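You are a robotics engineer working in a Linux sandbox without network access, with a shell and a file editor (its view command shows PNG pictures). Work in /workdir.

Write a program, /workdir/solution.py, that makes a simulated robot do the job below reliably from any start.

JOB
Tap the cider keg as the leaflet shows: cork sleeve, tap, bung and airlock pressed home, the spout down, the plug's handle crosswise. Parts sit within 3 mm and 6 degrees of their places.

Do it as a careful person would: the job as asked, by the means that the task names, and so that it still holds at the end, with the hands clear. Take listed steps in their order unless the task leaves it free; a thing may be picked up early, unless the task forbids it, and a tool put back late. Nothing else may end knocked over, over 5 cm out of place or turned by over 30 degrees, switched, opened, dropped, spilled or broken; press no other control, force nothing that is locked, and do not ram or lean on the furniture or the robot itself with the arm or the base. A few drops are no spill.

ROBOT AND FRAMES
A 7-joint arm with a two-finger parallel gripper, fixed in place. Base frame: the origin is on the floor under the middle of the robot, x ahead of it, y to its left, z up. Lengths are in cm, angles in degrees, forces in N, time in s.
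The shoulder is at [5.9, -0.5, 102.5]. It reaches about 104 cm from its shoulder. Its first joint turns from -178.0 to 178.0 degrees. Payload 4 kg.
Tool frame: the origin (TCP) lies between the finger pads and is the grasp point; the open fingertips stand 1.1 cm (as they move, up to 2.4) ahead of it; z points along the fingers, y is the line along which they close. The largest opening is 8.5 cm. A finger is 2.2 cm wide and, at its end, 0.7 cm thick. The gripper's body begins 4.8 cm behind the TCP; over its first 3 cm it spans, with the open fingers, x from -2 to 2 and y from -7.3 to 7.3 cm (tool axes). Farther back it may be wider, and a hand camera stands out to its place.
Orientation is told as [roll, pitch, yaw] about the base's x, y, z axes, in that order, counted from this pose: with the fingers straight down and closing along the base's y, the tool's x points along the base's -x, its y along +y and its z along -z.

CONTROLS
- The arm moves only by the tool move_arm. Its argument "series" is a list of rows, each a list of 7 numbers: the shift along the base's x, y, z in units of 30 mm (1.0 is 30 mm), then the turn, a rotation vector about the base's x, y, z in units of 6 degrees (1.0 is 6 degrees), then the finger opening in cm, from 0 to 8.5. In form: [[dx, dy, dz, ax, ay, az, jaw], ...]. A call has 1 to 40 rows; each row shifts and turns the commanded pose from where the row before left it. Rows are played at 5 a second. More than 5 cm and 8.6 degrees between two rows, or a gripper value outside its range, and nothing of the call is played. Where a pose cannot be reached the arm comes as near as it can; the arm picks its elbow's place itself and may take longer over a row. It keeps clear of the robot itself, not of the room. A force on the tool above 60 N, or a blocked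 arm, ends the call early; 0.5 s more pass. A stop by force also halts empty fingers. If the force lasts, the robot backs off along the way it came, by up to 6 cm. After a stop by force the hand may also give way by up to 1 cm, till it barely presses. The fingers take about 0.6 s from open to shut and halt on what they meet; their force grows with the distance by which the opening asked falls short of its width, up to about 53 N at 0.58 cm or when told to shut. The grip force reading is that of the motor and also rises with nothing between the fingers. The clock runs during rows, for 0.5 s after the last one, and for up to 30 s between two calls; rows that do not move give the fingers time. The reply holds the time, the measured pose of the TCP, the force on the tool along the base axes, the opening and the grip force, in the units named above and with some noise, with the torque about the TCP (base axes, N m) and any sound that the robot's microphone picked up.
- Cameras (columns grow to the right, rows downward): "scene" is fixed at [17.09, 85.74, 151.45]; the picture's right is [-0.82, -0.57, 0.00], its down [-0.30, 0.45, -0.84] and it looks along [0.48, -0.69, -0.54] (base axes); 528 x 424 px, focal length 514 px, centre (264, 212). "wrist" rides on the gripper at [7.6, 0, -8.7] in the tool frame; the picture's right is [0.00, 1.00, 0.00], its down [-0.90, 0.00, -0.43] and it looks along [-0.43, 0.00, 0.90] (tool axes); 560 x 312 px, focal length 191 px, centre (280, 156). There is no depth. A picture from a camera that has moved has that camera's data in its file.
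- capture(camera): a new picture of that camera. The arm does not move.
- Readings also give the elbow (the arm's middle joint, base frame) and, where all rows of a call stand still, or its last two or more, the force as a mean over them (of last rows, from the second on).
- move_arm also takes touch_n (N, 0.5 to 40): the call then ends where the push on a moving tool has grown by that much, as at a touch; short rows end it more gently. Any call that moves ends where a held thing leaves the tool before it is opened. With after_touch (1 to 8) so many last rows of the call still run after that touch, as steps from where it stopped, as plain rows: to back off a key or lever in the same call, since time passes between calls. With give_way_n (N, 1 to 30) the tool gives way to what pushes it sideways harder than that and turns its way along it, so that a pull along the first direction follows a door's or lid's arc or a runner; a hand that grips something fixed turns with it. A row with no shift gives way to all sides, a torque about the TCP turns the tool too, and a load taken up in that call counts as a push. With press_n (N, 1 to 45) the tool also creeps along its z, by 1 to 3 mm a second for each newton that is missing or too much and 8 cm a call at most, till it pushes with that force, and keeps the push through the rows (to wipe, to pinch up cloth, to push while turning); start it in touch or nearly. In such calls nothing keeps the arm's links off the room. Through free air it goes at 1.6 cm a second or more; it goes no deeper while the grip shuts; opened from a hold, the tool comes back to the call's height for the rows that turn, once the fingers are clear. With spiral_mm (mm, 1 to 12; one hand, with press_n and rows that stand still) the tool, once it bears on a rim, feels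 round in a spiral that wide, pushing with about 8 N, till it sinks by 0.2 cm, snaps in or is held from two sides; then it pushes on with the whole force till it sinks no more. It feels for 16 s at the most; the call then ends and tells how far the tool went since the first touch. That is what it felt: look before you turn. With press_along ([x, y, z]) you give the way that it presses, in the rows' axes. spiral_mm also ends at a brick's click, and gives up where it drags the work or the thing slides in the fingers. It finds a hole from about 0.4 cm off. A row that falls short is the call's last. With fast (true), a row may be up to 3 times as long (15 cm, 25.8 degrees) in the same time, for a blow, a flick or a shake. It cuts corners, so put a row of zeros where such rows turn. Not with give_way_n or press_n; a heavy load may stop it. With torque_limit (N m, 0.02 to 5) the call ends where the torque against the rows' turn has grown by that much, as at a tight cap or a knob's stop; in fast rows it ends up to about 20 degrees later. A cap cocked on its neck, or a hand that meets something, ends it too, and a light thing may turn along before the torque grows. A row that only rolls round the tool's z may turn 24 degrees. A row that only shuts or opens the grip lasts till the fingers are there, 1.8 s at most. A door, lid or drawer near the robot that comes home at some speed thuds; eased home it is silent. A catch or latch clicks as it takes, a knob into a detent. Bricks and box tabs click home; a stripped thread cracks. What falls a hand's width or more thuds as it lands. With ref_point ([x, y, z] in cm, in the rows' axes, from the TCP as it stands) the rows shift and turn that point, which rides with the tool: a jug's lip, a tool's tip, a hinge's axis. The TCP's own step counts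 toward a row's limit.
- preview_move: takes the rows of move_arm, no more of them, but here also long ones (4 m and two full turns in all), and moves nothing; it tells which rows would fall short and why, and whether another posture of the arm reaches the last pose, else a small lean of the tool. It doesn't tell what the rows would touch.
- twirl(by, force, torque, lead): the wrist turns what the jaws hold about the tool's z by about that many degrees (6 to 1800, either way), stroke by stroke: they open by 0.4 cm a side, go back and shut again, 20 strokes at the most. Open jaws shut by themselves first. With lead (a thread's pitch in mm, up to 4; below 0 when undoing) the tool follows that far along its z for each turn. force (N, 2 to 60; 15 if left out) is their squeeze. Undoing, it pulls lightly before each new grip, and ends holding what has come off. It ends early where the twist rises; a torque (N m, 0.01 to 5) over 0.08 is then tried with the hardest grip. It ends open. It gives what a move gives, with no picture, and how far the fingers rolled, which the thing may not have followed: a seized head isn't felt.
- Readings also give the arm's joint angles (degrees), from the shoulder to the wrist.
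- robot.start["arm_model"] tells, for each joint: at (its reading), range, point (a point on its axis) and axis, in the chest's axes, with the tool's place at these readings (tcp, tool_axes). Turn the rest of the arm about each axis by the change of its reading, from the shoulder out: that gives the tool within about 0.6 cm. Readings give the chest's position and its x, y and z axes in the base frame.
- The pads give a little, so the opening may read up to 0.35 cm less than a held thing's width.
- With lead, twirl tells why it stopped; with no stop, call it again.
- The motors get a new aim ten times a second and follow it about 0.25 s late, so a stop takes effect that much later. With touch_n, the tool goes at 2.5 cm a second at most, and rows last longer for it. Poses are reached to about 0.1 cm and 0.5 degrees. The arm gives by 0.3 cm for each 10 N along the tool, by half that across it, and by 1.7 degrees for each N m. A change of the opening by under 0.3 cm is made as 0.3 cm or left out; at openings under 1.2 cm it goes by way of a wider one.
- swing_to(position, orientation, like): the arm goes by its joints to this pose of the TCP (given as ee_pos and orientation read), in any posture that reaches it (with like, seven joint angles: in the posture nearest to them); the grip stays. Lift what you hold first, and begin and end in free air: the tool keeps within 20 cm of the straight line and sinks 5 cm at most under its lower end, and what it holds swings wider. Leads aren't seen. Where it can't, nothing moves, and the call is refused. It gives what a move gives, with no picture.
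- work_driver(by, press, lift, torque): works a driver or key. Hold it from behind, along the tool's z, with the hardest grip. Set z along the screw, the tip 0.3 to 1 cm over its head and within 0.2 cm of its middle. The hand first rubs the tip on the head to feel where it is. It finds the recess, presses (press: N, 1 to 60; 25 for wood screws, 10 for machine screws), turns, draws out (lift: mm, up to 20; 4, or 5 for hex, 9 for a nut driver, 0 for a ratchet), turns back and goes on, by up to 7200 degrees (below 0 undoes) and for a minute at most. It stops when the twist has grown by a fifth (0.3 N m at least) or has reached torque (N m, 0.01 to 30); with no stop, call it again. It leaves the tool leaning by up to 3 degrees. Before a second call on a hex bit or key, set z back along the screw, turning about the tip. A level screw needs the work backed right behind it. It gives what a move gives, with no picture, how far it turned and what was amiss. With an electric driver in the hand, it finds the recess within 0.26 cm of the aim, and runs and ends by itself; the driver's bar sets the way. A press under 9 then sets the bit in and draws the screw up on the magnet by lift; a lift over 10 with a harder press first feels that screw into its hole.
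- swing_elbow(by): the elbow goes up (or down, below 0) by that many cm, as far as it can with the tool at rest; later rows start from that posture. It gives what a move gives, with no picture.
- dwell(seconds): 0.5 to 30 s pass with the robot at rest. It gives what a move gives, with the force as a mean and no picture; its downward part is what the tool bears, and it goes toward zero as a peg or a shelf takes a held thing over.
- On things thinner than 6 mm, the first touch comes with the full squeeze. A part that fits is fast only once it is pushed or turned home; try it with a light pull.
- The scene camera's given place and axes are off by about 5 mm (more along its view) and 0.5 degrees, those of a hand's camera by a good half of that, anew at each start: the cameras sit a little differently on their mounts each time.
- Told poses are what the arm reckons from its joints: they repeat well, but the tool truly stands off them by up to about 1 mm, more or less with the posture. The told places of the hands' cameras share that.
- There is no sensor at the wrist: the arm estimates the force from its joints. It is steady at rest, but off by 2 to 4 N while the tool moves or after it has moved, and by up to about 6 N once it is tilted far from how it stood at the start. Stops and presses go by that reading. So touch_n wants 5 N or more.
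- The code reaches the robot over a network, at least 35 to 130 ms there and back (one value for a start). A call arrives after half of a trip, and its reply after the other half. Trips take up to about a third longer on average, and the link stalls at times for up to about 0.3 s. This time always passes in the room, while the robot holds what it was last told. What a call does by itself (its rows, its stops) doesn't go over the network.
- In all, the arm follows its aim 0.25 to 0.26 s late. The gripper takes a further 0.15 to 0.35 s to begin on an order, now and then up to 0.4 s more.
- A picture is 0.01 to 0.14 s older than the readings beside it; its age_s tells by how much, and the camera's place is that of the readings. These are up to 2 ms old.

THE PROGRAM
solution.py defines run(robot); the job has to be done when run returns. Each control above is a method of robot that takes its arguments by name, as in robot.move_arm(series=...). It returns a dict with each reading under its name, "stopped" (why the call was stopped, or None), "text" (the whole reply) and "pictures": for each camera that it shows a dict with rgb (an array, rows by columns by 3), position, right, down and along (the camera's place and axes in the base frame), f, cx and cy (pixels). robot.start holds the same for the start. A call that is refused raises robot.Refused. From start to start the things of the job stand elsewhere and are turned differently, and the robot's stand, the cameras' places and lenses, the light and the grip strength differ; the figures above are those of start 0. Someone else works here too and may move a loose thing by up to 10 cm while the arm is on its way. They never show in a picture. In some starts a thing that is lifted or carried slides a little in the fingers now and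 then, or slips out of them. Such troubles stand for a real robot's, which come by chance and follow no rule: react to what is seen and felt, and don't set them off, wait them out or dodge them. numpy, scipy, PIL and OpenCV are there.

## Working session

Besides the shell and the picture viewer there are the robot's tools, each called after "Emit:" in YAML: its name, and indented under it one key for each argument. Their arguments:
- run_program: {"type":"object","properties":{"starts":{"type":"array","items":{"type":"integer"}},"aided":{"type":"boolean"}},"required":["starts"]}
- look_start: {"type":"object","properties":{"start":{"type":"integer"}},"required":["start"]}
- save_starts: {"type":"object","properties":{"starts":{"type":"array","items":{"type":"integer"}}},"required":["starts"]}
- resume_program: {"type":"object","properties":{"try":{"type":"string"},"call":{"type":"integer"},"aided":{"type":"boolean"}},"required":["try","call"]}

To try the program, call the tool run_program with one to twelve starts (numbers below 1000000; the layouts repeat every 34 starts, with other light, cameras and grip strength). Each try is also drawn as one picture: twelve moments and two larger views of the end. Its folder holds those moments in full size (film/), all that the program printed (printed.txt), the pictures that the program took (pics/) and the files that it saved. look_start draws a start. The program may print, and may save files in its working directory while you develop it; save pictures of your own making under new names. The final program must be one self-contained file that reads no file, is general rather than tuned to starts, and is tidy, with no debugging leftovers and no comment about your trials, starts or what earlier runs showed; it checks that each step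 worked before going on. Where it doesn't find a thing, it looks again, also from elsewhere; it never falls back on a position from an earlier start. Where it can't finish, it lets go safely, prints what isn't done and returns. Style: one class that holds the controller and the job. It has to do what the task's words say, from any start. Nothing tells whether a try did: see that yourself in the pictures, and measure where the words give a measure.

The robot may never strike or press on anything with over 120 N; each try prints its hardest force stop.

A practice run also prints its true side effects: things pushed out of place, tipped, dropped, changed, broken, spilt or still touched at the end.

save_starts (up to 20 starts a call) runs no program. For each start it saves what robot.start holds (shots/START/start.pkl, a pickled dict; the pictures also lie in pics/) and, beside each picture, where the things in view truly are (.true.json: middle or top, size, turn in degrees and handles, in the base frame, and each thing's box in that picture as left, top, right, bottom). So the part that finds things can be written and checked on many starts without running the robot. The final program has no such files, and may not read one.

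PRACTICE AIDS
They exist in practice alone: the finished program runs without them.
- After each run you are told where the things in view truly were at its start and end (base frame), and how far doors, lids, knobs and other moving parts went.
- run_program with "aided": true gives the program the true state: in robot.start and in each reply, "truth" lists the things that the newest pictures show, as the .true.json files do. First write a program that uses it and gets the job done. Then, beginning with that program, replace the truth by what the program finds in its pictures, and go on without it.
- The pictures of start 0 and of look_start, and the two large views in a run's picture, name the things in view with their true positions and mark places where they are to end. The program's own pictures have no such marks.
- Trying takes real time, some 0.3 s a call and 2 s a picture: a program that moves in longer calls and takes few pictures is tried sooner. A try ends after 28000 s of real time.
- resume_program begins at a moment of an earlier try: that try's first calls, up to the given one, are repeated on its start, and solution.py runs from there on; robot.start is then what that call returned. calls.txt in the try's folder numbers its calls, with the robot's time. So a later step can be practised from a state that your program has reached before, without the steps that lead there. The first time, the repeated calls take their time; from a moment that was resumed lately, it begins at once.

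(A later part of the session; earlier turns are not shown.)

```bash
cd /workdir; sed -n 1,300p src/e_class.py
```

```text
class KegTapper:
    """The controller and the job. A step that fails raises RuntimeError, and is tried again after a new look."""

    def __init__(self, robot):
        self.robot = robot
        self.arm = arm_model(robot.start)
        self.stand = [obstacle(solid(lathe((6.5, 60), (6.5, 109), sides=12)), shift(self.arm.shoulder * (1, 1, 0))),
                      obstacle(solid(lathe((4, 60), (4, 200), sides=8)), shift((*MAST, 0)))]
        self.random = np.random.default_rng(0)
        self.mounts = {"scene": np.eye(4), "wrist": np.eye(4)}
        self.places = {}
        self.views = []
        self.part = None
        self.lost, self.snapped, self.seated = {}, set(), []
        self.held = self.in_hand = self.grasp = None
        self.jaw = robot.start["grip_width"]
        self.read(robot.start)

    # ------------------------------------------------------------ moving

    def read(self, reply):
        """Takes in a reply, notices a lost part, and gives why the call was stopped, if it was."""
        self.tool, self.joints = read_pose(reply), np.radians(reply["joint angles"])
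        self.width = reply["grip_width"]
        self.force = np.array(reply.get("mean force") or reply["wrist_force"])
        if "snap" in str(reply.get("heard")) and self.part in self.places:
            self.snapped.add(self.part)
        if self.held:
            self.places[self.held] = self.tool @ self.in_hand
        if self.held and self.width < 0.3:
            self.held = None
            if not self.in_hole(self.part):
                self.forget(self.part)
            raise RuntimeError(f"the {self.part} has slipped out of the fingers")
        return reply["stopped"]

    def move(self, goal, pace=1.0, **options):
        """Moves the tool in a straight line, by at most so many cm a row."""
        way, turn = (goal - self.tool)[:3, 3], turn_between(self.tool, goal)
        count = int(min(max(norm(way) / pace, norm(turn) / (4 * DEG)), 39)) + 1
        row = [*(way / 3 / count).tolist(), *(turn / (6 * DEG) / count).tolist(), self.jaw]
        return self.read(self.robot.move_arm(series=[row] * count, **options))

    def go(self, goal, within=0.3):
        """Moves through what should be free air, and makes sure that the tool has arrived."""
        for _ in range(3):
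            stopped = self.move(goal, touch_n=12)
            miss = max(norm((goal - self.tool)[:3, 3]), 10 * norm(turn_between(self.tool, goal)))
            if stopped and "left the tool" not in stopped:
                raise RuntimeError(f"the hand has met something ({stopped})")
            if miss < within:
                break
        if miss > 0.4:
            raise RuntimeError("the arm has fallen short")

    def grip(self, jaw):
        """Opens or shuts the fingers, and waits till they stand still."""
        self.jaw, before = float(jaw), np.inf
        while abs(self.width - jaw) > 0.2 and abs(self.width - before) > 0.1:
            before = self.width
            self.read(self.robot.move_arm(series=[[0, 0, 0, 0, 0, 0, self.jaw]] * 2))

    def obstacles(self, without=None):
        return self.stand + [obstacle(body, place) for name, place in self.places.items() if name != without
                             for body in MODELS[name].bulk]

    def moving_points(self):
        """Points all over the hand and what it holds, in the tool's frame."""
        load = [apply(self.in_hand, MODELS[self.held].skin)] if self.held else []
        return np.vstack([hand_points(self.width)] + load)

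    def way_is_clear(self, way, obstacles):
        """Whether straight joint moves through these postures keep clear; nearer the ends they may come closer."""
        shares = np.linspace(0, 1, 7, endpoint=False)[:, None]
        joints = np.vstack([a + shares * (b - a) for a, b in zip(way, way[1:])] + [way[-1]])
        tools, pivots, _ = forward(self.arm, joints)
        gaps = clearance(tools, self.moving_points(), obstacles, 2.0)
        points = apply(tools, self.moving_points())
        needed = np.minimum(*(gaps[end] - 0.15 + 0.15 * norm(points - points[end]).min(1) for end in (0, -1)))
        forearm = np.vstack([pivots[:, 3] + share * (pivots[:, 5] - pivots[:, 3]) for share in np.linspace(0, 1, 5)])
        return (gaps >= np.minimum(needed, 1.8)).all() and clearance(np.eye(4)[None], forearm, obstacles[1:], 8.0) > 7

    def way_to(self, goal):
        """A clear chain of postures to the goal, in which the TCP rises, goes straight across and sinks."""
        obstacles = self.obstacles(without=self.held)
        ends = forward(self.arm, np.array([self.joints, goal]))[0]
        count = 2 + int(np.abs(goal - self.joints).max() / (35 * DEG) + norm(ends[1, :3, 3] - ends[0, :3, 3]) / 25)
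        shares = np.linspace(0, 1, count)[:, None]
        for attempt in range(48):
            even = self.joints + shares * (goal - self.joints)
            even += (attempt >= 24) * np.sin(np.pi * shares) * self.random.normal(0, 20 * DEG, 7)
            corners = ends[:, :3, 3] - (attempt >= 8) * self.random.uniform(0, 8, (2, 1)) * ends[:, :3, 2]
            corners += (attempt >= 16) * self.random.normal(0, 5, (2, 3)) * (1, 1, 0)
            corners[:, 2] = np.maximum(corners[:, 2], TABLE + 8 + 5.5 * (attempt % 8))
            stops = pose(forward(self.arm, even)[0][:, :3, :3], corners[0] + shares * (corners[1] - corners[0]))
            way = [self.joints]
            for joints in [*converge(self.arm, even, stops, turning=0.1), goal]:
                if np.abs(joints - way[-1]).max() > 1 * DEG:
                    way.append(joints)
            if np.abs(np.diff(way, axis=0)).max(initial=0) < 70 * DEG and self.way_is_clear(way, obstacles):
                return way[1:]
        return None

    def swing(self, *tools):
        """Brings the tool through free air to the first pose, in a posture from which it can go on to the others."""
        (joints,), (costs,) = postures_along(self.arm, np.array(tools)[:, None])
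        for _ in range(8):
            best = (costs + travel(self.joints, joints)).argmin()
            if np.isinf(costs[best]):
                break
            costs[np.abs(joints - joints[best]).max(1) < 25 * DEG] = np.inf
            way = self.way_to(converge(self.arm, joints[[best]], tools[0][None])[0])
            if way is not None and all(self.swing_step(posture) for posture in way):
                return
        raise RuntimeError("there is no clear way for the arm")

    def swing_step(self, joints):
        """Goes to a posture; gives whether the robot accepted it."""
        tool = forward(self.arm, joints[None])[0][0]
        angles = Rotation.from_matrix(tool[:3, :3] @ FINGERS_DOWN).as_euler("xyz", degrees=True)
        try:
            stopped = self.read(self.robot.swing_to(position=tool[:3, 3].tolist(), orientation=angles.tolist(),
                                                    like=np.degrees(joints).tolist()))
        except self.robot.Refused:
            return False
        if stopped:
            raise RuntimeError(f"the arm was stopped on its way ({stopped})")
        return True

    # ------------------------------------------------------------ looking

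    def picture(self, camera):
        return new_view(camera, self.robot.capture(camera=camera)["pictures"][camera], self.tool, self.width)

    def look_at(self, spot, side, distance=28.0):
        """Takes a picture of a spot with the hand's camera, from as near to this side of it as the arm can."""
        azimuth, elevation, farther, roll = grid(circle(12), np.arange(20, 90, 13) * DEG, (-4, 0, 7), circle(12)).T
        sides = slope(azimuth, elevation)
        tools = (shift(spot + (distance + farther)[:, None] * sides) @ facing(-sides, Z) @ spin(Z, roll)
                 @ spin(X, -12 * DEG) @ inverse(CAMERA))
        joints, awkward = postures(self.arm, tools)
        costs = (awkward + travel(self.joints, joints)).min(1)
        costs += 6 * norm(sides - unit(side)) + 0.08 * np.abs(farther) + 4 * (1 + tools[:, 2, 2])
        points, obstacles = self.moving_points(), self.obstacles(without=self.held)
        for k in np.argsort(costs)[:np.isfinite(costs).sum()]:
            if clearance(tools[[k]], points, obstacles, 4.0) > 2.5:
                self.swing(tools[k])
                return self.picture("wrist")
        raise RuntimeError("the camera cannot be brought there")

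    def eye(self, view):
        return view.told @ self.mounts[view.camera]

    def sights(self, views, name, spot=None):
        """The views, each with its camera's pose and the pixels in which the named thing could be told at the spot."""
        sights = []
        for view in views:
            eye = self.eye(view)
            covering = [(body, view.tool) for body in view.hand]
            for other, place in self.places.items():
                for body in MODELS[other].solids if other != name else ():
                    if other != "board" or spot is not None and may_hide(body, place, eye[:3, 3], spot):
                        covering.append((body, place))
            sights.append((view, eye, (~silhouette(view, eye, covering)).astype(np.float32)))
        return sights

    def refine(self, name, place, views, slack, reaches):
        """Fits a thing to the pictures' edges from this pose on; gives the pose and how well it shows there (0 to 1)."""
        places, _, support = fit_edges(views, {**self.places, name: place}, self.mounts, {name: slack}, reaches)
        middle = apply(places[name], [MODELS[name].middle])
        colour = colour_match(MODELS[name], places[name][None], middle, self.sights(views, name, middle[0]))
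        return places[name], (support[name] + colour.item()) / 2

    def search_fixture(self, name, views, area):
        """The pose and the sureness of the keg, the board or the leaflet, whose middle lies over the area."""
        shape = MODELS[name]
        sights = self.sights(views, name)
        offsets = grid(*[np.linspace(-0.45, 0.45, 15) * shape.radius] * 2, (0,))
        guesses = []
        for peak in colour_peaks(shape.solids[0].colour, shape.radius, area + shape.middle[2] * Z, sights, 20):
            away = bearing(peak - self.arm.shoulder)
            turns = spin(Z, circle(24) if name == "board" else away + np.linspace(-80, 80, 17) * DEG)
            scores = colour_match(shape, turns, peak + offsets, sights)
            for k in np.argsort(-scores.max(1))[:5]:
                guesses.append((scores[k].max(), shift(peak + offsets[scores[k].argmax()]) @ turns[k] @ shift(-shape.middle)))
        guesses.sort(key=lambda guess: -guess[0])
        fits = [self.refine(name, place, views, freedom((3, 3, 0), (0, 0, 15)), (10, 7, 5, 3, 2)) for _, place in guesses[:8]]
        return max(fits, key=lambda fit: fit[1], default=(None, 0))

    def search_part(self, name, views, area):
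        """The pose and the sureness of a loose part, however it lies, whose middle is over the area."""
        shape, (turns, tilts) = MODELS[name], lying_turns(name)
        lowest = apply(turns, shape.corners - shape.middle)[..., 2].min(1)
        offsets = grid(*[np.linspace(-0.85, 0.85, 13) * min(shape.radius, 4)] * 2, np.arange(1, 4.6, 0.7))
        guesses = []
        for peak in colour_peaks(shape.solids[-1].colour, 3.5, np.vstack([area + 2 * Z, area + 3.8 * Z]),
                                 self.sights(views, name), 8):
            middles = offsets + (*peak[:2], TABLE)
            on_board = (np.abs(apply(inverse(self.places["board"]), middles)[:, :2]) < (9, 11)).all(1)
            gaps = lowest[:, None] + offsets[:, 2]
            scores = colour_match(shape, turns, middles, self.sights(views, name, peak))
            scores[(gaps < -0.45) | (gaps > 0.45 + 3.4 * on_board)] = -1
            for tilt in np.unique(tilts):
                for k in np.argsort(-scores.max(1) * (tilts == tilt))[:2]:
                    guesses.append((scores[k].max(), shift(middles[scores[k].argmax()]) @ turns[k] @ shift(-shape.middle)))
        guesses.sort(key=lambda guess: -guess[0])
        fits = [self.refine(name, place, views, freedom(0.5, 15), (6, 4, 3, 2)) for _, place in guesses[:20]]
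        place, _ = max(fits, key=lambda fit: fit[1], default=(None, 0))
        return self.refine(name, place, views, freedom(0.5, 15), (3, 2, 1.5, 1.5)) if fits else (None, 0)

    def middle(self, name):
        return apply(self.places[name], MODELS[name].middle)

    def bare_table(self, views):
        """A mask over the places of AREA: where the views agree on bare table."""
        green = counted = 0
        for view, eye, valid in self.sights(views, None):
            pixels = project(view, apply(inverse(eye), AREA))
            seen = sample(valid, pixels)
            green, counted = green + seen * sample(cv2.blur(view.colours["table"], (3, 3)), pixels), counted + seen
        bare = cv2.medianBlur((green > 0.5 * counted + 0.1).astype(np.uint8), 5)
        _, patches, sizes, _ = cv2.connectedComponentsWithStats(bare)
        return (patches == 1 + sizes[1:, cv2.CC_STAT_AREA].argmax()).astype(np.uint8)

    def table_top(self, views):
        """The places of AREA that belong to the table."""
        mask = self.bare_table(views)
        return AREA[cv2.fillConvexPoly(mask, cv2.convexHull(cv2.findNonZero(mask)), 1) > 0]

    def find_fixtures(self):
        """Finds the keg, the board and the leaflet roughly, in the scene's picture and if need be from above."""
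        views = [self.picture("scene")]
        distance = norm(AREA[::2, ::2, :2] - self.arm.shoulder[:2])
        area = AREA[::2, ::2][(distance > 28) & (distance < 110)]
        for direction in np.array((30, -10, 60, -50, 0)) * DEG:
            for name in FIXTURES:
                if name not in self.places:
                    place, sureness = self.search_fixture(name, views, area)
                    self.places.update({name: place} if sureness > 0.33 else {})
            if "keg" in self.places and "board" in self.places:
                return
            spot = self.arm.shoulder * (1, 1, 0) + 55 * heading(direction) + TABLE * Z
            views = views[1:] + [self.look_at(spot, slope(direction + np.pi, 70 * DEG), 50), self.picture("scene")]
        raise RuntimeError("the keg and the board are not to be seen")

    def survey(self):
        """Looks over the table from several sides: finds the fixtures, the cameras' mounts and the loose parts."""
        self.grip(WIDE_OPEN)
        self.find_fixtures()
        board, keg = self.places["board"], self.places["keg"]
        back = bearing(self.arm.shoulder - board[:3, 3])
        views = [self.look_at(apply(board, (0, 4, 2)), slope(back - 60 * DEG, 60 * DEG)),
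                 self.look_at(apply(board, (6, 0, 2)), slope(back + np.pi, 70 * DEG)),
                 self.look_at(apply(board, (0, -6, 2)), slope(back + 60 * DEG, 60 * DEG)),
                 self.look_at(apply(keg, (-8, 0, 12)), slope(bearing(-keg[:3, 0]) - 20 * DEG, 45 * DEG), 24)]
        self.views = views + [self.picture("scene")]
        for name, reach in (("board", 14), ("keg", 0 if self.seated else 5)):
            area = AREA[norm(AREA - self.places[name][:3, 3]) < reach]
            place, sureness = self.search_fixture(name, views, area) if reach else (None, 0)
            self.places.update({name: place} if sureness > 0.45 else {})
        self.calibrate()
        area = self.table_top(self.views)
        for name in ("tap", "sleeve", "bung", "airlock", "plug"):
            if name not in self.seated:
                self.places.pop(name, None)
                place, sureness = self.search_part(name, self.views, area)
                self.places.update({name: place} if sureness > SURE else {})

    def calibrate(self):
        """Fits the fixtures and the two cameras' mounts to the survey's pictures."""
        flat = freedom((1, 1, 0), (0, 0, 3))
        near = {"keg": flat, "board": flat, "wrist": freedom(0.3, 0.3)}
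        far = {"scene": freedom((0.5, 0.5, 1), 0.5), **({"leaflet": 2 * flat} if "leaflet" in self.places else {})}
        before, fixtures = self.places["keg"], {name: self.places[name] for name in FIXTURES if name in self.places}
        for views, slack, reaches in ((self.views[:-1], near, (4, 3, 2, 2, 1.5)),
                                      (self.views, {**far, "keg": flat / 999, "board": flat / 999}, (10, 7, 5, 3)),
                                      (self.views, {**near, **far}, (3, 2, 2, 1.5))):
            fixtures, self.mounts, _ = fit_edges(views, fixtures, self.mounts, slack, reaches)
        self.places.update(fixtures)
        self.places.update({name: fixtures["keg"] @ inverse(before) @ self.places[name] for name in self.seated})

    def forget(self, name):
        self.lost[name] = self.middle(name)
        del self.places[name]

    def find(self, name):
        """Finds a loose part anew: near where it was last, then all round the keg and the board."""
        spots = [self.lost.get(name, self.middle("board")), *apply(self.places["keg"], [(-16, 0, 0), (0, 12, 0), (0, -12, 0), (16, 0, 0)]),
                 *apply(self.places["board"], [(14, 0, 0), (0, 16, 0), (-10, 0, 0)])]
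        area, views = self.table_top(self.views), []
        self.grip(WIDE_OPEN)
        for spot in spots:
            for _ in range(3):
                side = bearing(spot - self.places["keg"][:3, 3]) + self.random.uniform(-1.5, 1.5)
                views.append(self.look_at((*spot[:2], TABLE + 2), slope(side, 55 * DEG), 22))
                place, sureness = self.search_part(name, views[-3:] + [self.picture("scene")], area)
                if sureness < 0.4:
                    break
```

```bash
cd /workdir; sed -n 300,600p src/e_class.py; cat /tmp/brief.py; cat /tmp/lib.py; cat /tmp/show.py
```

```text
                    break
                before, spot = spot, apply(place, MODELS[name].middle)
                if sureness > SURE and len(views) > 1 and norm((spot - before)[:2]) < 3:
                    self.places[name] = place
                    return
        raise RuntimeError(f"the {name} is not to be seen")

    def look_in_hand(self, view):
        """Fits the held part anew, which may have slid or swivelled between the pads."""
        name, fits = self.held, []
        centre = shift(apply(self.in_hand, MODELS[name].middle))
        guesses = grid((0, -0.7, 0.7), (0, -0.7, 0.7), np.array((0, -20, 20, -40, 40)) * DEG)
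        for x, z, angle in guesses:
            guess = shift((x, 0, z)) @ centre @ spin(Y, angle) @ inverse(centre) @ self.in_hand
            slack = freedom((0.3, 0.15, 0.3), (1, 6, 1), guess[:3, :3].T)
            places, _, support = fit_edges([view], {**self.places, name: self.tool @ guess}, self.mounts, {name: slack},
                                           (7, 5, 3, 2, 1.5, 1.5))
            fits.append((support[name], places[name]))
            if fits[0][0] > 0.6:
                break
        self.places[name] = max(fits, key=lambda fit: fit[0])[1]
        self.in_hand = inverse(self.tool) @ self.places[name]

    # ------------------------------------------------------------ planning

    def rate(self, name, way, tools, carry=None):
        """How poor each pose of the tool is for taking or leaving a part (inf: impossible). The empty hand comes
        and goes along its z axis; with the part it does so too, or goes by carry."""
        backs = [tools @ shift(-back * Z) for back in (0, 2, HOVER)]
        legs = [(poses, hand_points(way.opening)) for poses in backs] + [(tools, hand_points(way.width))]
        if carry is not None:
            legs += [(shift(share * carry) @ tools, hand_points(way.width)) for share in (1, 0.5, -0.3 / norm(carry))]
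        joints, awkward = postures_along(self.arm, [backs[2], tools, legs[-3][0]])
        costs = (awkward + 0.5 * travel(self.joints, joints)).min(1) + 1.5 * (1 + tools[:, 2, 2])
        gaps, obstacles = np.full(len(tools), ROOMY), self.obstacles(without=name)
        for poses, points in legs:
            alive = np.isfinite(costs) & (gaps > TIGHT)
            gaps[alive] = np.minimum(gaps[alive], clearance(poses[alive], points, obstacles, ROOMY))
        return np.where(gaps > TIGHT, costs + 4 * (1 - gaps / ROOMY), np.inf)

    def rate_all(self, name, way, place, carry=None):
        """For each grasp of a way to hold, the best pose of the tool at a part's place, and how poor it is."""
        tools = place @ own_turns(name)[:, None] @ way.tools
        costs = self.rate(name, way, tools.reshape(-1, 4, 4), carry).reshape(tools.shape[:2])
        return tools[costs.argmin(0), np.arange(len(way.tools))], costs.min(0)

    def seat(self, name):
        return self.places[MODELS[name].host] @ MODELS[name].seat

    def plan(self, name, goal, carry):
        """The best grasp with which a part can be taken where it lies and left at the goal, or None."""
        best = Record(cost=np.inf)
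        for way in holds(name):
            if way.costs.min() + 3 < best.cost:
                tools, costs = self.rate_all(name, way, self.places[name])
                some = np.isfinite(costs)
                if some.any():
                    way = Record(**{**vars(way), "tools": way.tools[some]}, )
                    costs = (costs + way.costs)[some] + self.rate_all(name, way, goal, carry)[1]
                    if costs.min() < best.cost:
                        best = Record(cost=costs.min(), tool=tools[some][costs.argmin()], width=way.width, opening=way.opening)
        return best if np.isfinite(best.cost) else None

    def resting_places(self, name):
        """Poses at which a part could be laid down on bare table, clear of all else; the better ones first."""
        shape = MODELS[name]
        room = cv2.distanceTransform(self.bare_table(self.views + [self.picture("scene")]), cv2.DIST_L2, 5) * AREA_PITCH
        for other in self.places.keys() - {name}:
            for corner in apply(self.places[other], MODELS[other].skin[::20]):
                room = np.minimum(room, norm(AREA[..., :2] - corner[:2]))
        costs = (np.maximum(0, 14 - room) + 0.25 * np.abs(norm(AREA[..., :2] - self.arm.shoulder[:2]) - 52)
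                 + 0.05 * norm(AREA - self.middle(name)) + 99 * (room < 5))
        for _ in range(3):
            spot = AREA.reshape(-1, 3)[costs.argmin()]
            costs[norm(AREA - spot) < 6] += 99
            for (tilt, roll), yaw in product(shape.rests, np.array((0, 70, -70, 180)) * DEG):
                turn = spin(Z, bearing(self.arm.shoulder - spot) + yaw) @ spin(Y, tilt * DEG) @ spin(Z, roll * DEG)
                under = apply(turn, shape.middle) * (1, 1, 0) + apply(turn, shape.corners)[:, 2].min() * Z
                yield shift(spot - under) @ turn

    # ------------------------------------------------------------ handling

    def pick(self, name, grasp):
        """Takes a part and lifts it; gives False if a close look shows it elsewhere than it was thought to be."""
        thought, lift = self.places[name], shift(-HOVER * Z)
        self.grip(WIDE_OPEN)
        self.swing(grasp.tool @ lift @ shift(-2 * Z), grasp.tool)
        place, sureness = self.refine(name, thought, [self.picture("wrist")], freedom(0.25, 4), (7, 5, 3, 2, 1.5, 1.5))
        if sureness < SURE or norm(apply(place, MODELS[name].middle) - self.middle(name)) > 0.6:
            return False
        self.places[name] = place
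        tool = shift(apply(place @ inverse(thought), grasp.tool[:3, 3]) - grasp.tool[:3, 3]) @ grasp.tool
        self.grip(grasp.opening)
        self.go(tool @ shift(-2 * Z))
        self.go(tool, within=0.15)
        self.grip(0)
        if not -0.45 < self.width - grasp.width < 0.3:
            self.grip(grasp.opening)
            self.go(tool @ lift)
            return False
        self.held, self.in_hand, self.grasp = name, inverse(grasp.tool) @ thought, grasp
        self.go(tool @ lift)
        self.look_in_hand(self.picture("wrist"))
        return True

    def bring(self, place, carry):
        """Brings the held part to a place, short of it by carry; gives the turn about its axis that it has there."""
        way = Record(tools=inverse(self.in_hand)[None], width=self.grasp.width, opening=self.grasp.opening)
        (tool,), (cost,) = self.rate_all(self.held, way, place, carry)
        if np.isinf(cost):
            return None
        self.swing(shift(carry) @ tool, tool, tool @ shift(-HOVER * Z))
        return inverse(place) @ tool @ self.in_hand

    def let_go(self):
        self.held = None
        self.grip(self.grasp.opening)
        self.go(self.tool @ shift(-HOVER * Z))

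    def lay_down(self, places):
        """Lays the held part down at the first of these places at which the hand can leave it."""
        for place in places:
            turn = self.bring(place, 3 * Z)
            if turn is not None:
                self.look_in_hand(self.picture("wrist"))
                tool = place @ turn @ inverse(self.in_hand)
                self.go(shift(0.6 * Z) @ tool)
                self.move(shift(-0.1 * Z) @ tool, pace=0.1, touch_n=6)
                self.let_go()
                return
        raise RuntimeError(f"there is no place to lay the {self.held} down")

    def fetch(self, name):
        """Takes a part so that it can be put in; one that lies badly for that is first laid down elsewhere."""
        for _ in range(8):
            if name not in self.places:
                self.find(name)
            grasp = self.plan(name, self.seat(name), self.way_in(name))
            rests = [] if grasp else list(self.resting_places(name))
            while not grasp and rests:
                grasp = self.plan(name, rests[0], 3 * Z)
                rests = rests if grasp else rests[1:]
            if not grasp:
                raise RuntimeError(f"the hand cannot get at the {name}")
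            if not self.pick(name, grasp):
                self.forget(name)
            elif rests:
                self.lay_down(rests)
            else:
                return
        raise RuntimeError(f"the {name} could not be taken")

    def way_in(self, name):
        return (MODELS[name].nose + STANDOFF) * self.seat(name)[:3, 2]

    def height(self, name):
        """How far a part stands out of its seat."""
        return apply(inverse(self.seat(name)), self.places[name][:3, 3])[2]

    def in_hole(self, name):
        if name not in self.places:
            return False
        offset = apply(inverse(self.seat(name)), self.places[name][:3, 3])
        return norm(offset[:2]) < 0.8 and -1.5 < offset[2] < MODELS[name].nose - 0.5

    def push(self, axis, rest, limit, travel):
        """Pushes along the axis, harder each step and giving way sideways, till the part snaps in, the force
        has grown from rest to the limit or the tool has travelled that far."""
        start = self.tool[:3, 3]
        for _ in range(25):
            force = rest - self.force
            if self.part in self.snapped or force @ axis > limit or (self.tool[:3, 3] - start) @ axis > travel:
                break
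            wanted = min(max(force @ axis, 3) + 5, limit + 3) * axis
            self.move(shift(give(self.tool, wanted - force)) @ self.tool, pace=0.3)

    def ease(self, rest):
        """Backs off till the tool no longer pushes."""
        for _ in range(6):
            if norm(self.force - rest) > 5:
                self.move(shift(give(self.tool, self.force - rest)) @ self.tool, pace=0.5)

    def insert(self, name):
        """Puts the held part into its hole, feeling round if it meets the rim, and pushes as hard as the grip allows."""
        shape = MODELS[name]
        turn = self.bring(self.seat(name), self.way_in(name))
        if turn is None:
            self.lay_down(self.resting_places(name))
            raise RuntimeError(f"the {name} has shifted in the fingers")

        def tool_at(height, aside):
            return self.seat(name) @ shift(height * Z + aside) @ turn @ inverse(self.in_hand)

        inward = -self.seat(name)[:3, 2]
        for aside in [np.zeros(3), *(0.2 * heading(circle(6))), *(0.4 * heading(circle(10)))]:
            view = self.picture("wrist")
            self.look_in_hand(view)
            self.aim(shape.host, view)
            self.go(tool_at(shape.nose + 0.5, aside), within=0.15)
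            rest = self.force
            self.move(tool_at(-0.1, aside), pace=0.25, touch_n=7)
            if not self.in_hole(name):
                self.push(inward, rest, 10, 0.7)
            if self.in_hole(name):
                break
            self.ease(rest)
            self.go(shift(-0.8 * inward) @ self.tool)
        else:
            raise RuntimeError(f"the {name} does not go into its hole")
        self.push(inward, rest, 20 if name == "plug" else 33, max(self.height(name), 0.15) + 0.2)
        self.ease(rest)
        self.let_go()

    def aim(self, host, view):
        """Corrects the place of a host by the picture that also shows the held part."""
        places, _, _ = fit_edges([view], self.places, self.mounts, {host: freedom(0.06, 0.1)}, (4, 3, 2, 1.5))
        change = places[host][:3, 3] - self.places[host][:3, 3]
        self.places = places
        return change

    def press(self, name):
        """Presses a part home with the fingertips, which bear more than the grip does."""
        way, out = pushes(name), self.seat(name)[:3, 2]
        tools, costs = self.rate_all(name, way, shift(self.places[name][:3, 3]) @ pose(self.seat(name)[:3, :3]), 2.5 * out)
        if np.isinf(costs).all():
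            raise RuntimeError(f"the fingertips cannot get at the {name}")
        tool = tools[(costs + way.costs).argmin()]
        self.grip(way.opening)
        self.swing(shift(2.5 * out) @ tool, tool)
        self.go(shift(0.7 * out) @ tool, within=0.15)
        rest = self.force
        self.move(shift(-0.5 * out) @ tool, pace=0.25, touch_n=7)
        self.push(-out, rest, 22 if name == "plug" else 51, self.height(name) + 0.5)
        self.ease(rest)
        self.go(shift(2.5 * out) @ self.tool)

    def inspect(self, name):
        """Looks at a part in its hole from two sides; gives whether it sits right."""
        shape, seat = MODELS[name], self.seat(name)
        spot, front = apply(seat, shape.middle), bearing(-self.places["keg"][:3, 0])
        self.grip(WIDE_OPEN)
        views = [self.look_at(spot, slope(front + side * DEG, 45 * DEG), 17) for side in (-55, 55)]
        slack = {name: freedom((0.1, 0.1, 0.6), (2, 2, 8 if shape.rolls else 0)), "wrist": freedom(0.05, 0.1),
                 shape.host: freedom(0, 0)}
        fits = [fit_edges(views, {**self.places, name: seat @ shift(out * Z)}, self.mounts, slack, (5, 3, 2, 1.5, 1.5))
                for out in (0, 0.5, 1)]
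        places, _, support = max(fits, key=lambda fit: fit[2][name])
        self.places[name] = places[name]
        error = inverse(seat) @ places[name]
        return Record(out=error[:3, 3], turn=turn_between(np.eye(4), error) / DEG, support=support[name])

    def fit(self, name):
        self.part = name
        if self.held or not self.in_hole(name):
            if not self.held:
                self.fetch(name)
            self.insert(name)
        self.inspect(name)
        if name != "plug" and name not in self.snapped:
            self.press(name)
            self.inspect(name)
        self.seated.append(name)

    def attempt(self, step, *arguments):
        for left in range(5, -1, -1):
            try:
                return step(*arguments)
            except RuntimeError:
                if not left:
                    raise

    def run(self):
        self.attempt(self.survey)
        for name in PARTS:
            self.attempt(self.fit, name)


def run(robot):
    KegTapper(robot).run()
import sys,re,glob
# condensed view of logs: per step the first and last force line, plus events
for f in sorted(glob.glob('/workdir/runs/'+sys.argv[1]+'/log.txt')):
    print('=====',f.split('/')[-2]); L=open(f).read().split('\n'); pushmax=None
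    for i,l in enumerate(L):
        t=l.strip(); nx=L[i+1].strip() if i+1<len(L) else ''
        if t.startswith('> fit'): print(t[2:])
        elif t.startswith('< plan'): m=re.search(r'cost=(\S+).*z(\[.*?\]) y.*width=(\S+)',t); print('   plan',*m.groups())
        elif t.startswith(('RAISE','refusal','> find','> lay_down','> press','< pick False','Traceback','> give_up','> settle')): print('  ',t[:150])
        elif t.startswith('< aim') : print('  ',t[2:].split('cpu')[0],end='')
        elif t.startswith('in hand') and (re.search(r'turn \[(.*?)\]',t) and max(abs(float(x)) for x in re.search(r'turn \[(.*?)\]',t).group(1).split())>4 or max(abs(float(x)) for x in re.search(r'shift \[(.*?)\]',t).group(1).split())>.35): print('  ',t)
        elif t.startswith('< inspect'): print('    ',t[2:].split('cpu')[0])
        elif t.startswith('#') and (nx.startswith(('> push','> ease')) or re.search(r'snap|thud|click|crack|left the',t)): print('    ',re.sub(r'\[[^\]]*\] w','w',t,count=1)[:130])
        elif t.startswith('< search_part') and float(re.search(r', (\S+)\) cpu',t).group(1))<.62: print('  ',L[i-1].strip()[2:],t[13:45],t.split(',')[-1])
import glob,pickle,json,time,sys
src=''.join(open(f).read() for f in sorted(glob.glob('/workdir/src/[a-y]_*.py')))
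open('/tmp/main.py','w').write(src)
sys.path.insert(0,'/tmp')
from main import *
np.set_printoptions(precision=2,suppress=True,linewidth=200)
def start(n): return pickle.load(open(f'/workdir/shots/{n}/start.pkl','rb'))
def toolpose(o): return pose(Rotation.from_euler('xyz',o['orientation'],degrees=True).as_matrix()@FINGERS_DOWN,o['ee_pos'])
def flat(T): return np.r_[T[:3,3],np.degrees(np.arctan2(T[1,0],T[0,0]))]
def drawfit(view,rgb,places,mounts,k=2,names=None):
    im=cv2.resize(rgb,None,fx=k,fy=k,interpolation=cv2.INTER_CUBIC)
    for name in names or places:
        f=edge_errors(view,view.told@mounts[view.camera],name,places,1.5)
        if f:
            for p,o,w in zip(f.pixels,f.offset,f.weight): cv2.circle(im,tuple(np.round((p+.5)*k-.5).astype(int)),1,(0,255,255) if abs(o)<.9 and w>.3 else (255,0,255),-1)
    return im
def sheet(ims,out,cols):
    ims=list(ims)
    while len(ims)%cols: ims.append(ims[0]*0)
    cv2.imwrite(out,np.vstack([np.hstack(ims[j:j+cols]) for j in range(0,len(ims),cols)])[...,::-1])
def rec(n):
    f=sorted(glob.glob(f'/workdir/runs/*_start{n}/rec.pkl'))[-1]
    r=pickle.load(open(f,'rb')); return r
def area_of(k):
    area=grid(np.arange(10,110,1.5),np.arange(-100,100,1.5),[0]); d=norm(area[:,:2]-[6,0]); return area[(d>28)&(d<110)]
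NAMES={'tap plug':'plug','cork sleeve':'sleeve','wooden tap':'tap','wooden bung':'bung','white airlock':'airlock','fittings board':'board','leaflet':'leaflet'}
def views_of(r): return [new_view(s['camera'],s['picture'],s['tool'],s['width']) for s in r['shots']]
def truth_of(r):
    out={}
    for s in r['shots']:
        for t in s['truth'] or []: out[NAMES[t['name']]]=t
    return out
def mt(T): return np.r_[T[:3,3],np.degrees(Rotation.from_matrix(T[:3,:3]).as_rotvec())]
from lib import *
# usage: show.py run name idx... : crops around the named thing, raw on top, with fit below
A=pickle.load(open(f'/workdir/runs/{sys.argv[1]}/all.pkl','rb')); name=sys.argv[2]; top=[];bot=[]
for j in map(int,sys.argv[3:]):
    s=A['shots'][j]; nx=A['shots'][j+1] if j+1<len(A['shots']) else dict(places=A['places'],held=None)
    v=new_view(s['camera'],s['picture'],s['tool'],s['width']); pl=dict(s['places'])
    if s['held'] and nx['held']==s['held']: pl[s['held']]=s['tool']@nx['in_hand']
    eye=v.told@s['mounts'][v.camera]; c=apply(inverse(eye)@pl[name],MODELS[name].middle); p=project(v,c)
    r=max(18,int((MODELS[name].radius+1.5)*v.f/c[2])); k=300/(2*r)
    M=np.array([[k,0,150-k*p[0]],[0,k,150-k*p[1]]]); im=cv2.warpAffine(s['picture']['rgb'],M,(300,300),flags=cv2.INTER_CUBIC); top.append(im.copy())
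    for n in pl:
        f=edge_errors(v,eye,n,pl,1.5)
        if f:
            for q,o,w in zip(f.pixels,f.offset,f.weight): cv2.circle(im,tuple(np.round(M@np.r_[q,1]).astype(int)),1,(0,255,255) if abs(o)<.9 and w>.3 else (255,0,255),-1)
    cv2.putText(im,str(j),(4,14),0,.5,(255,255,0)); bot.append(im)
sheet(top+bot,'/tmp/o.png',len(top))
```

```bash
cd /workdir; ls runs | tail -12; ls runs/014_start0 runs/014_start0/film | head -40; grep -n "fit bung" -A150 runs/014_start0/log.txt | cut -c1-170 | head -150
```

```text
012_start61
012_start62
012_start63
012_start64
012_start65
012_start66
012_start67
013_start0
014_start0
014_start35
014_start36
014_start38
runs/014_start0:
all.pkl
calls.txt
film
film.png
log.txt
pics
printed.txt
solution.py

runs/014_start0/film:
00_0s.png
01_19s.png
02_44s.png
03_79s.png
04_103s.png
05_129s.png
06_163s.png
07_207s.png
08_261s.png
09_306s.png
10_379s.png
11_454s.png
158:> fit bung @154 t270
159-  > fetch bung @154 t270
160-    > plan bung @154 t270
161-    < plan {cost=4.08 tool=<[58.76 37.9  78.53] z[-0.01  0.01 -1.  ] y[-0.06 -1.   -0.01]> width=4.00 opening=5.40} cpu 1.8
162-    > pick bung {cost=4.08 tool=<[58.76 37.9  78.53] z[-0.01  0.01 -1.  ] y[-0.06 -1.   -0.01]> width=4.00 opening=5.40} @154 t270
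163-      #160 picture wrist no 21
164-      #161 [58.76 37.82 85.52] w5.42 f [ 2.44 -0.45  3.36]   
165-      #162 [58.69 37.91 80.25] w5.42 f [ 1.7 -1.1  1.4]   
166-      #163 [58.74 37.84 78.31] w5.42 f [ 2.1 -1.   1.2]   
167-      #164 [58.74 37.84 78.32] w4.02 f [ 2.02 -1.    1.31]   
168-      #165 [58.74 37.84 78.32] w4.02 f [ 2.04 -0.89  1.42]   
169-      #166 [58.7  37.84 83.34] w4.02 f [-1.   1.3 -0.5]   
170-      #167 picture wrist no 22
171-      in hand bung shift [ 0.   -0.07 -0.11] turn [-0.81 -0.91  0.07] None err [-0.    0.03 -0.12]
172-    < pick True cpu 0.2
173-  > insert bung @167 t291
174-    > bring @167 t291
175-    < bring <[ 0. -0. -0.] z[-0.  0.  1.] y[-0.  1.  0.]> cpu 0.1
176-    #173 picture wrist no 23
177-    in hand bung shift [0.01 0.01 0.06] turn [ 0.13  2.21 -0.01] None err [-0.03  0.07 -0.17]
178-    > aim keg @173 t299
179-    < aim [-0.04  0.05 -0.1 ] cpu 0.0
180-    #174 [ 69.46  -2.03 100.68] w4.02 rel [-0.02  0.06  2.06] F [-0.2 -0.2 -2.3]   
181-    #175 [69.44 -2.12 98.6 ] w4.02 rel [-0.03 -0.04 -0.02] F [-0.7 -1.2 -2.6]   
182-    > push @175 t302
183-      #176 [69.43 -2.12 98.47] w4.02 rel [-0.01 -0.05 -0.15] F [ 0.9 -0.6 -8.1]   
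184-      #177 [69.43 -2.12 98.47] w4.02 rel [-0.01 -0.05 -0.15] F [  1.7  -0.5 -13.3]   
185-      #178 [69.42 -2.12 98.46] w4.02 rel [-0.   -0.05 -0.16] F [ -0.69  -0.41 -17.7 ]   
186-      #179 [69.41 -2.13 98.45] w4.02 rel [-0.   -0.06 -0.17] F [  1.01  -0.41 -22.7 ]   
187-      #180 [69.42 -2.14 98.23] w4.02 rel [ 0.02 -0.07 -0.39] F [  2.31  -0.91 -24.8 ]   
188-    > ease @180 t307
189-      #181 [69.4  -2.14 98.23] w4.02 rel [-0.04 -0.07 -0.39] F [-3.2 -0.6 -2.3]   
190-    > let_go @181 t309
191-      #182 [69.28 -2.11 98.14] w5.42 f [1.28 0.6  1.51]   
192-      #183 [ 69.31  -2.18 103.12] w5.42 f [-0.2  0.2 -1.4]   
193-  > inspect bung @183 t313
194-    #184 [ 69.31  -2.17 103.12] w8.50 f [-0.23  0.24 -0.77]   
195-    #187 picture wrist no 24
196-    #192 picture wrist no 25
197-  < inspect {out=[-0.02 -0.06 -0.04] turn=[ 1.63 -0.28  0.  ] support=0.81} cpu 0.4
198-  > press bung @192 t329
199-    #193 [ 66.42  -1.84 103.87] w0.00 f [-0.27 -2.42  1.4 ]   
200-    #196 [ 69.33  -2.09 100.57] w0.00 f [ 1.3 -1.4  2.4]   
201-    #197 [69.42 -1.96 99.87] w0.00 f [ 0.  -1.8  7.9]   
202-    > push @197 t338
203-      #198 [69.41 -1.95 99.87] w0.00 f [ 0.9 -1.8 12.5]   
204-      #199 [69.41 -1.95 99.87] w0.00 f [-0.1 -1.7 17.4]   
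205-      #200 [69.39 -1.95 99.87] w0.00 f [ 0.8 -1.2 22.5]   
206-      #201 [69.39 -1.95 99.87] w0.00 f [-0.5 -1.3 27.6]   
207-      #202 [69.38 -1.95 99.87] w0.00 f [ 0.2 -0.8 31.8]   
208-      #203 [69.37 -1.95 99.87] w0.00 f [-0.8 -0.5 36.6]   
209-      #204 [69.36 -1.92 99.87] w0.00 f [-0.8 -1.4 41. ]   
210-      #205 [69.35 -1.92 99.87] w0.00 f [-0.6 -1.  46.1]   
211-      #206 [69.34 -1.91 99.87] w0.00 f [-0.4 -1.8 50.7]   
212-      #207 [69.43 -1.91 99.88] w0.00 f [-0.8  0.3  4.5] stopped in row 2: the arm was blocked (hand on som  
213-      #208 [69.46 -1.8  99.87] w0.00 f [0. 0. 9.]   
214-      #209 [69.45 -1.79 99.87] w0.00 f [ 0.4 -0.7 12.3]   
215-      #210 [69.44 -1.78 99.87] w0.00 f [-0.9 -0.9 17.4]   
216-      #211 [69.43 -1.78 99.87] w0.00 f [-0.7  0.  21.9]   
217-      #212 [69.42 -1.76 99.86] w0.00 f [-0.4 -1.1 26.5]   
218-      #213 [69.41 -1.75 99.86] w0.00 f [-0.5 -1.9 31.6]   
219-      #214 [69.39 -1.74 99.88] w0.00 f [-0.6 -1.2 36.1]   
220-      #215 [69.39 -1.73 99.88] w0.00 f [-1.6 -1.3 40.4]   
221-      #216 [69.37 -1.73 99.88] w0.00 f [-1.5 -0.9 44.8]   
222-      #217 [69.43 -1.7  99.89] w0.00 f [-2.  -0.5  5.3] stopped in row 2: the arm was blocked (hand on som  
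223-      #218 [69.42 -1.69 99.89] w0.00 f [ 1.  -1.5  8.5]   
224-      #219 [69.41 -1.69 99.89] w0.00 f [-0.2 -1.4 13. ]   
225-      #220 [69.4  -1.67 99.89] w0.00 f [-1.3 -1.3 17.6]   
226-      #221 [69.39 -1.67 99.89] w0.00 f [-0.7 -0.7 22.1]   
227-      #222 [69.38 -1.67 99.89] w0.00 f [-0.6 -1.7 25.3]   
228-    > ease @222 t362
229-      #223 [69.08 -1.64 99.88] w0.00 f [ 2.8 -2.1  4.2]   
230-    #224 [ 68.94  -1.66 102.18] w0.00 f [ 0.3 -1.3  0.7]   
231-  > inspect bung @224 t365
232-    #225 [ 68.93  -1.66 102.17] w8.50 f [ 0.36 -1.34  0.44]   
233-    #230 picture wrist no 26
234-    #235 picture wrist no 27
235-  < inspect {out=[-0.01  0.03 -0.05] turn=[-4.33 -0.41  0.  ] support=0.86} cpu 0.4
236-> fit airlock @235 t386
237-  > fetch airlock @235 t386
238-    > plan airlock @235 t386
239-    < plan {cost=2.64 tool=<[66.71 14.82 77.42] z[-0.04 -0.25 -0.97] y[-0.99  0.11  0.02]> width=3.30 opening=4.70} cpu 1.1
240-    > pick airlock {cost=2.64 tool=<[66.71 14.82 77.42] z[-0.04 -0.25 -0.97] y[-0.99  0.11  0.02]> width=3.30 opening=4.70} @235 t386
241-      #240 picture wrist no 28
242-      #241 [67.03 16.58 84.2 ] w4.72 f [ 1.19 -2.73  2.47]   
243-      #242 [66.76 15.25 79.27] w4.72 f [0.2 0.4 0.9]   
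244-      #243 [66.74 14.85 77.33] w4.72 f [ 1.2 -2.7  1.4]   
245-      #244 [66.74 14.88 77.34] w3.39 f [ 1.27 -2.57  1.33]   
246-      #245 [66.74 14.88 77.34] w3.39 f [ 1.26 -2.54  1.34]   
247-      #246 [66.92 16.14 82.21] w3.39 f [ 0.6 -3.2 -0.8]   
248-      #247 picture wrist no 29
249-      in hand airlock shift [ 0.05 -0.06  0.05] turn [ 0.15 -2.92 -0.4 ] None err [ 0.01  0.05 -0.12]
250-    < pick True cpu 0.2
251-  > insert airlock @247 t404
252-    > bring @247 t404
253-    < bring <[ 0.  0. -0.] z[-0.  0.  1.] y[-0.97  0.26 -0.  ]> cpu 0.1
254-    #254 picture wrist no 30
255-    in hand airlock shift [-0.03 -0.    0.12] turn [0.11 0.55 0.  ] None err [0.08 0.13 0.03]
256-    > aim bung @254 t416
257-    < aim [0.06 0.04 0.05] cpu 0.0
258-    #255 [ 68.89  -3.03 104.95] w3.39 rel [ 0.01 -0.07  2.5 ] F [ 0.09 -0.06 -1.81]   
259-    #256 [ 68.87  -3.01 102.62] w3.39 rel [-0.04  0.12  0.18] F [-1.54  0.55 -5.97]   
260-    > push @256 t420
261-      #257 [ 68.91  -3.01 102.61] w3.39 rel [-0.    0.13  0.17] F [  1.03   1.16 -10.05]   
262-      #258 [ 68.92  -3.01 102.6 ] w3.39 rel [0.03 0.15 0.17] F [  0.12   1.16 -12.75]   
263-      #259 [ 68.91  -3.01 102.6 ] w3.39 rel [0.03 0.14 0.17] F [ -0.09   1.18 -14.25]   
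264-      #260 [ 68.92  -3.03 102.59] w3.39 rel [0.03 0.14 0.16] F [  1.49   1.08 -16.98]   
265-      #261 [ 68.86  -3.02 102.58] w3.39 rel [0.01 0.14 0.15] F [  0.36   1.05 -20.58]   
266-      #262 [ 68.85  -3.03 102.57] w3.39 rel [0.   0.15 0.15] F [  1.05   0.87 -22.1 ]   
267-      #263 [ 68.86  -3.07 102.55] w3.39 rel [0.03 0.12 0.13] F [  1.44   1.36 -24.68]   
268-      #264 [ 68.85  -3.07 102.47] w3.39 rel [0.01 0.13 0.05] F [ -1.18   1.02 -26.79]  snap 
269-    > ease @264 t426
270-      #265 [ 68.85  -3.35 102.5 ] w3.39 rel [-0.03 -0.17  0.05] F [ -1.38  -1.94 -12.77]   
271-      #266 [ 68.83  -3.4  102.53] w3.39 rel [-0.08 -0.26  0.06] F [ 0.05 -0.66 -7.17]   
272-      #267 [ 68.83  -3.41 102.52] w3.39 rel [-0.08 -0.27  0.05] F [-0.43 -0.85 -4.67]   
273-    > let_go @267 t428
274-      #268 [ 68.78  -3.71 102.44] w4.68 f [-0.21 -0.6   3.58]   
275-      #269 [ 67.64  -8.17 104.25] w4.68 f [ 0.9 -0.9  1.4]   
276-  > inspect airlock @269 t432
277-    #270 [ 67.64  -8.17 104.26] w8.46 f [ 0.94 -0.83  1.3 ]   
278-    #276 picture wrist no 31
279-    #281 picture wrist no 32
280-  < inspect {out=[-0.01 -0.11  0.41] turn=[4.56 0.05 0.  ] support=0.67} cpu 0.4
```

```bash
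cd /workdir; ls pics | head -30; ls -t /tmp/*.png | head -40; cat runs/014_start0/printed.txt | head -20; sed -n 170,182p runs/014_start0/calls.txt | cut -c1-250
```

```text
a.png
a0.png
a1.png
a2.png
b.png
c.png
d.png
e.png
f.png
l006.png
l008.png
l011.png
m0.png
m1.png
m2.png
/tmp/o.png
/tmp/o1.png
/tmp/ov1.png
/tmp/ov0.png
170 296.4 s swing_to
171 297.9 s swing_to
172 298.9 s swing_to
173 298.9 s capture
174 299.9 s move_arm
175 302.3 s move_arm
176 303.4 s move_arm
177 304.4 s move_arm
178 305.3 s move_arm
179 306.4 s move_arm
180 307.3 s move_arm
181 308.7 s move_arm
182 310.2 s move_arm
```

View /workdir/pics/l008.png

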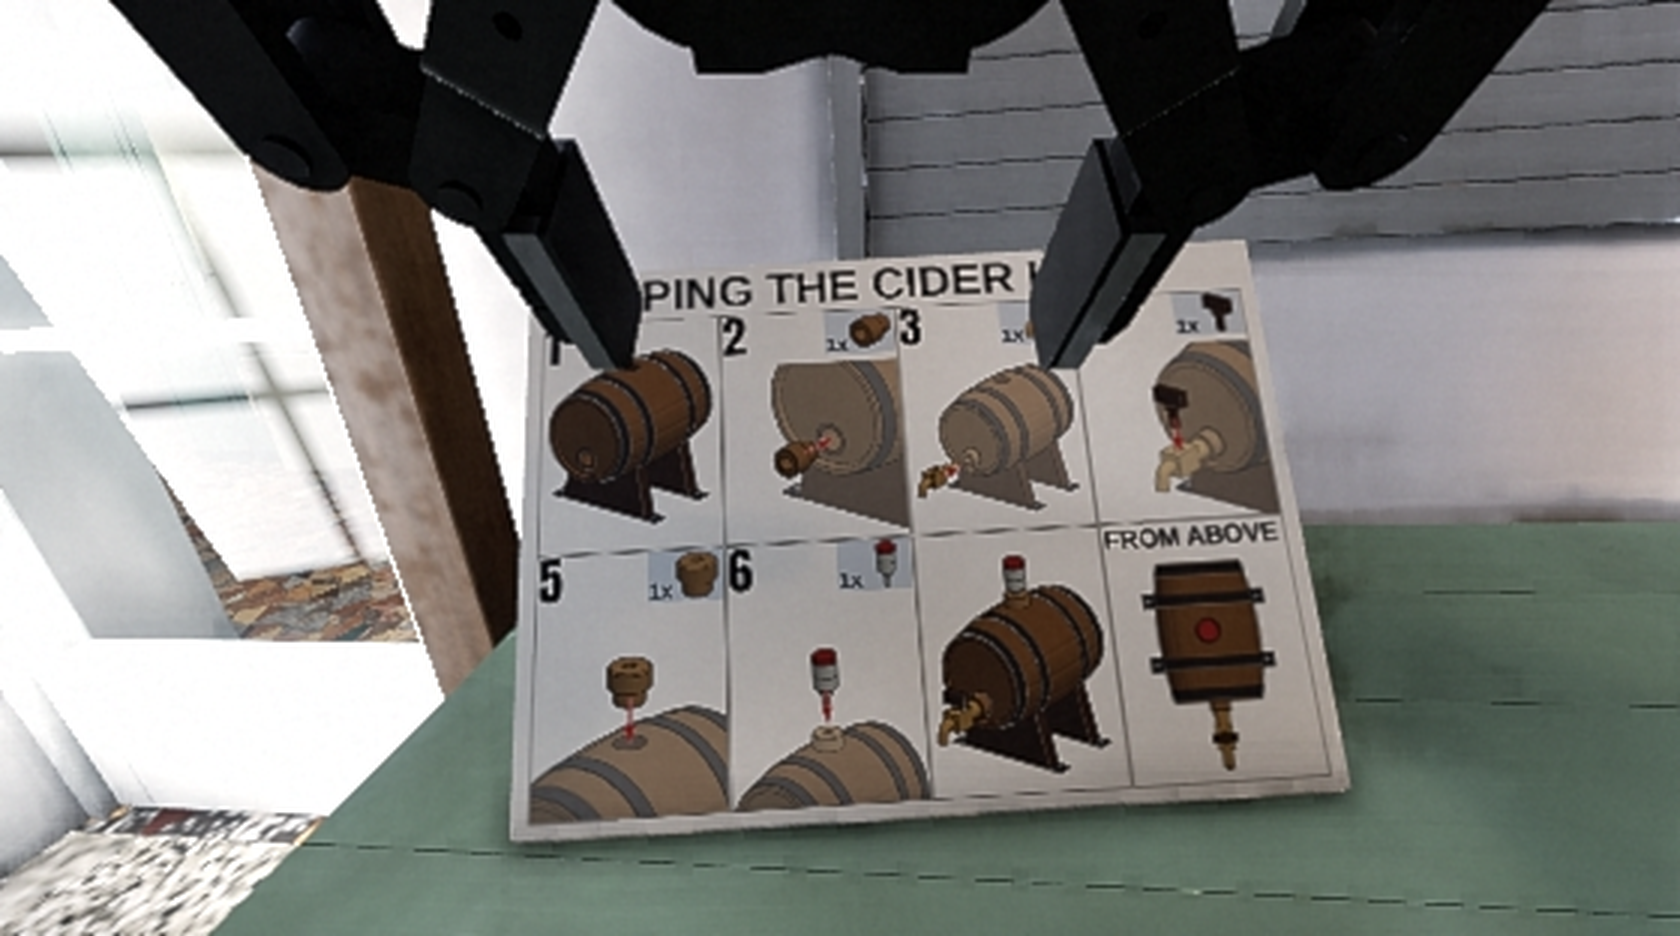

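View /workdir/runs/014_start0/film.png

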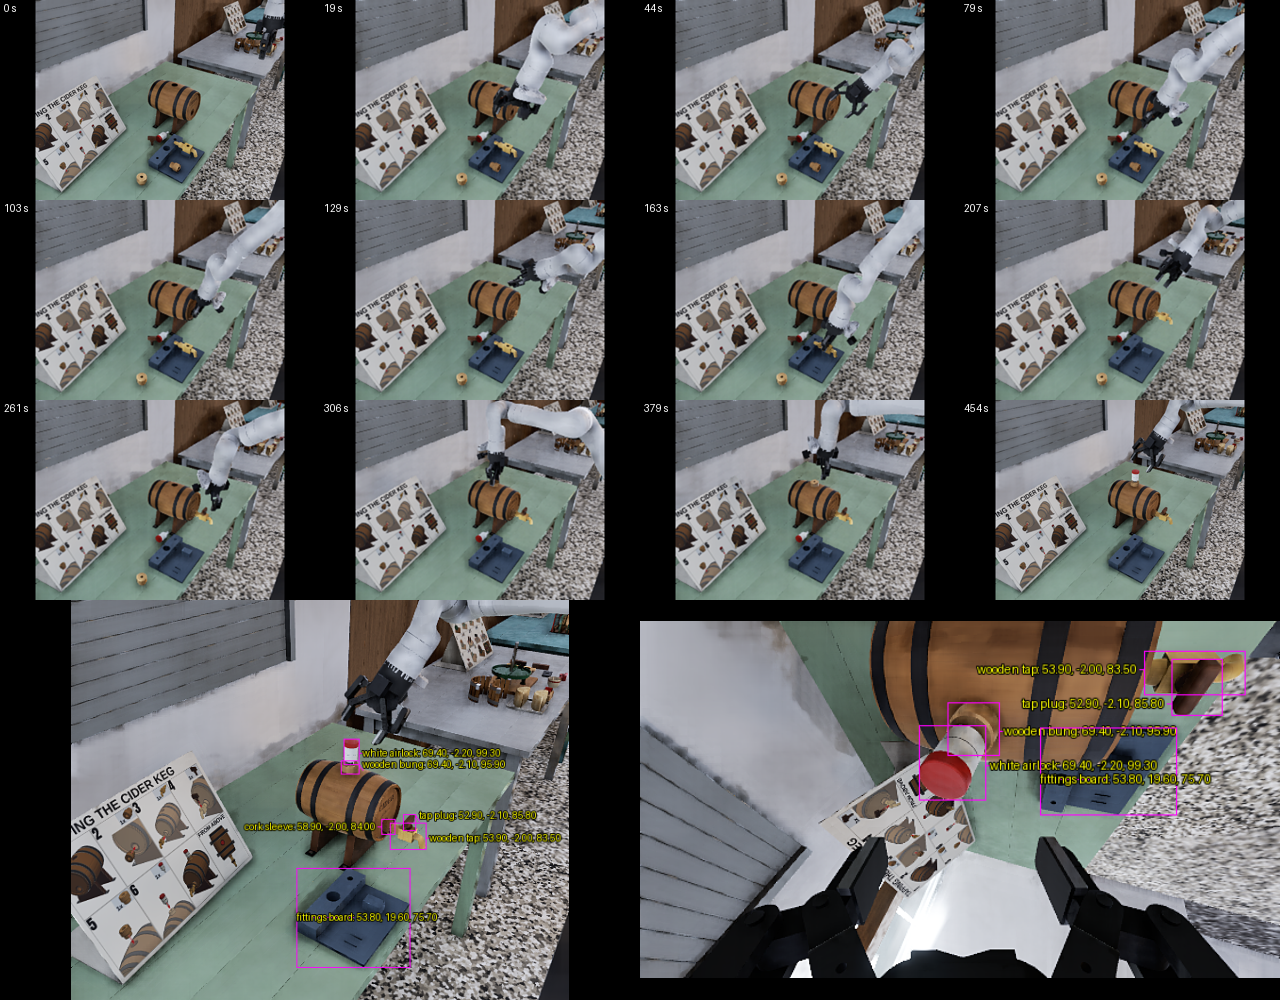

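```bash
cd /workdir; cat > /tmp/exp1.py <<'EOF'
import numpy as np
np.set_printoptions(precision=2, suppress=True, linewidth=200)
def run(robot):
    def show(r, tag=""):
        t=[x for x in r.get("truth") or [] if "bung" in x["name"]]
        print(tag, np.array(r["ee_pos"]), np.array(r["orientation"]), "w", r["grip_width"], "ff", r["finger_force"], "F", np.array(r.get("mean force") or r["wrist_force"]), "T", np.array(r["wrist_torque"]), r["stopped"] or "", r.get("heard") or "", {k:v for k,v in t[0].items() if k not in("name","box")} if t and tag=="pic" else "")
        return r
    def mv(d, jaw=0, n=1, tag="", **k): return show(robot.move_arm(series=[[d[0]/3/n,d[1]/3/n,d[2]/3/n,0,0,0,jaw]]*n, **k), tag)
    show(robot.start,"start")
    mv((0,0,-1.7),n=6)
    for i in range(16):
        r=mv((0,0,-0.12))
    show(robot.capture(camera="wrist"),"pic")
    print("up")
    for i in range(14):
        r=mv((0,0,0.2))
    show(robot.capture(camera="wrist"),"pic")
EOF
cp solution.py /tmp/solution_keep.py; cp /tmp/exp1.py solution.py
```

```text
(no output)
```

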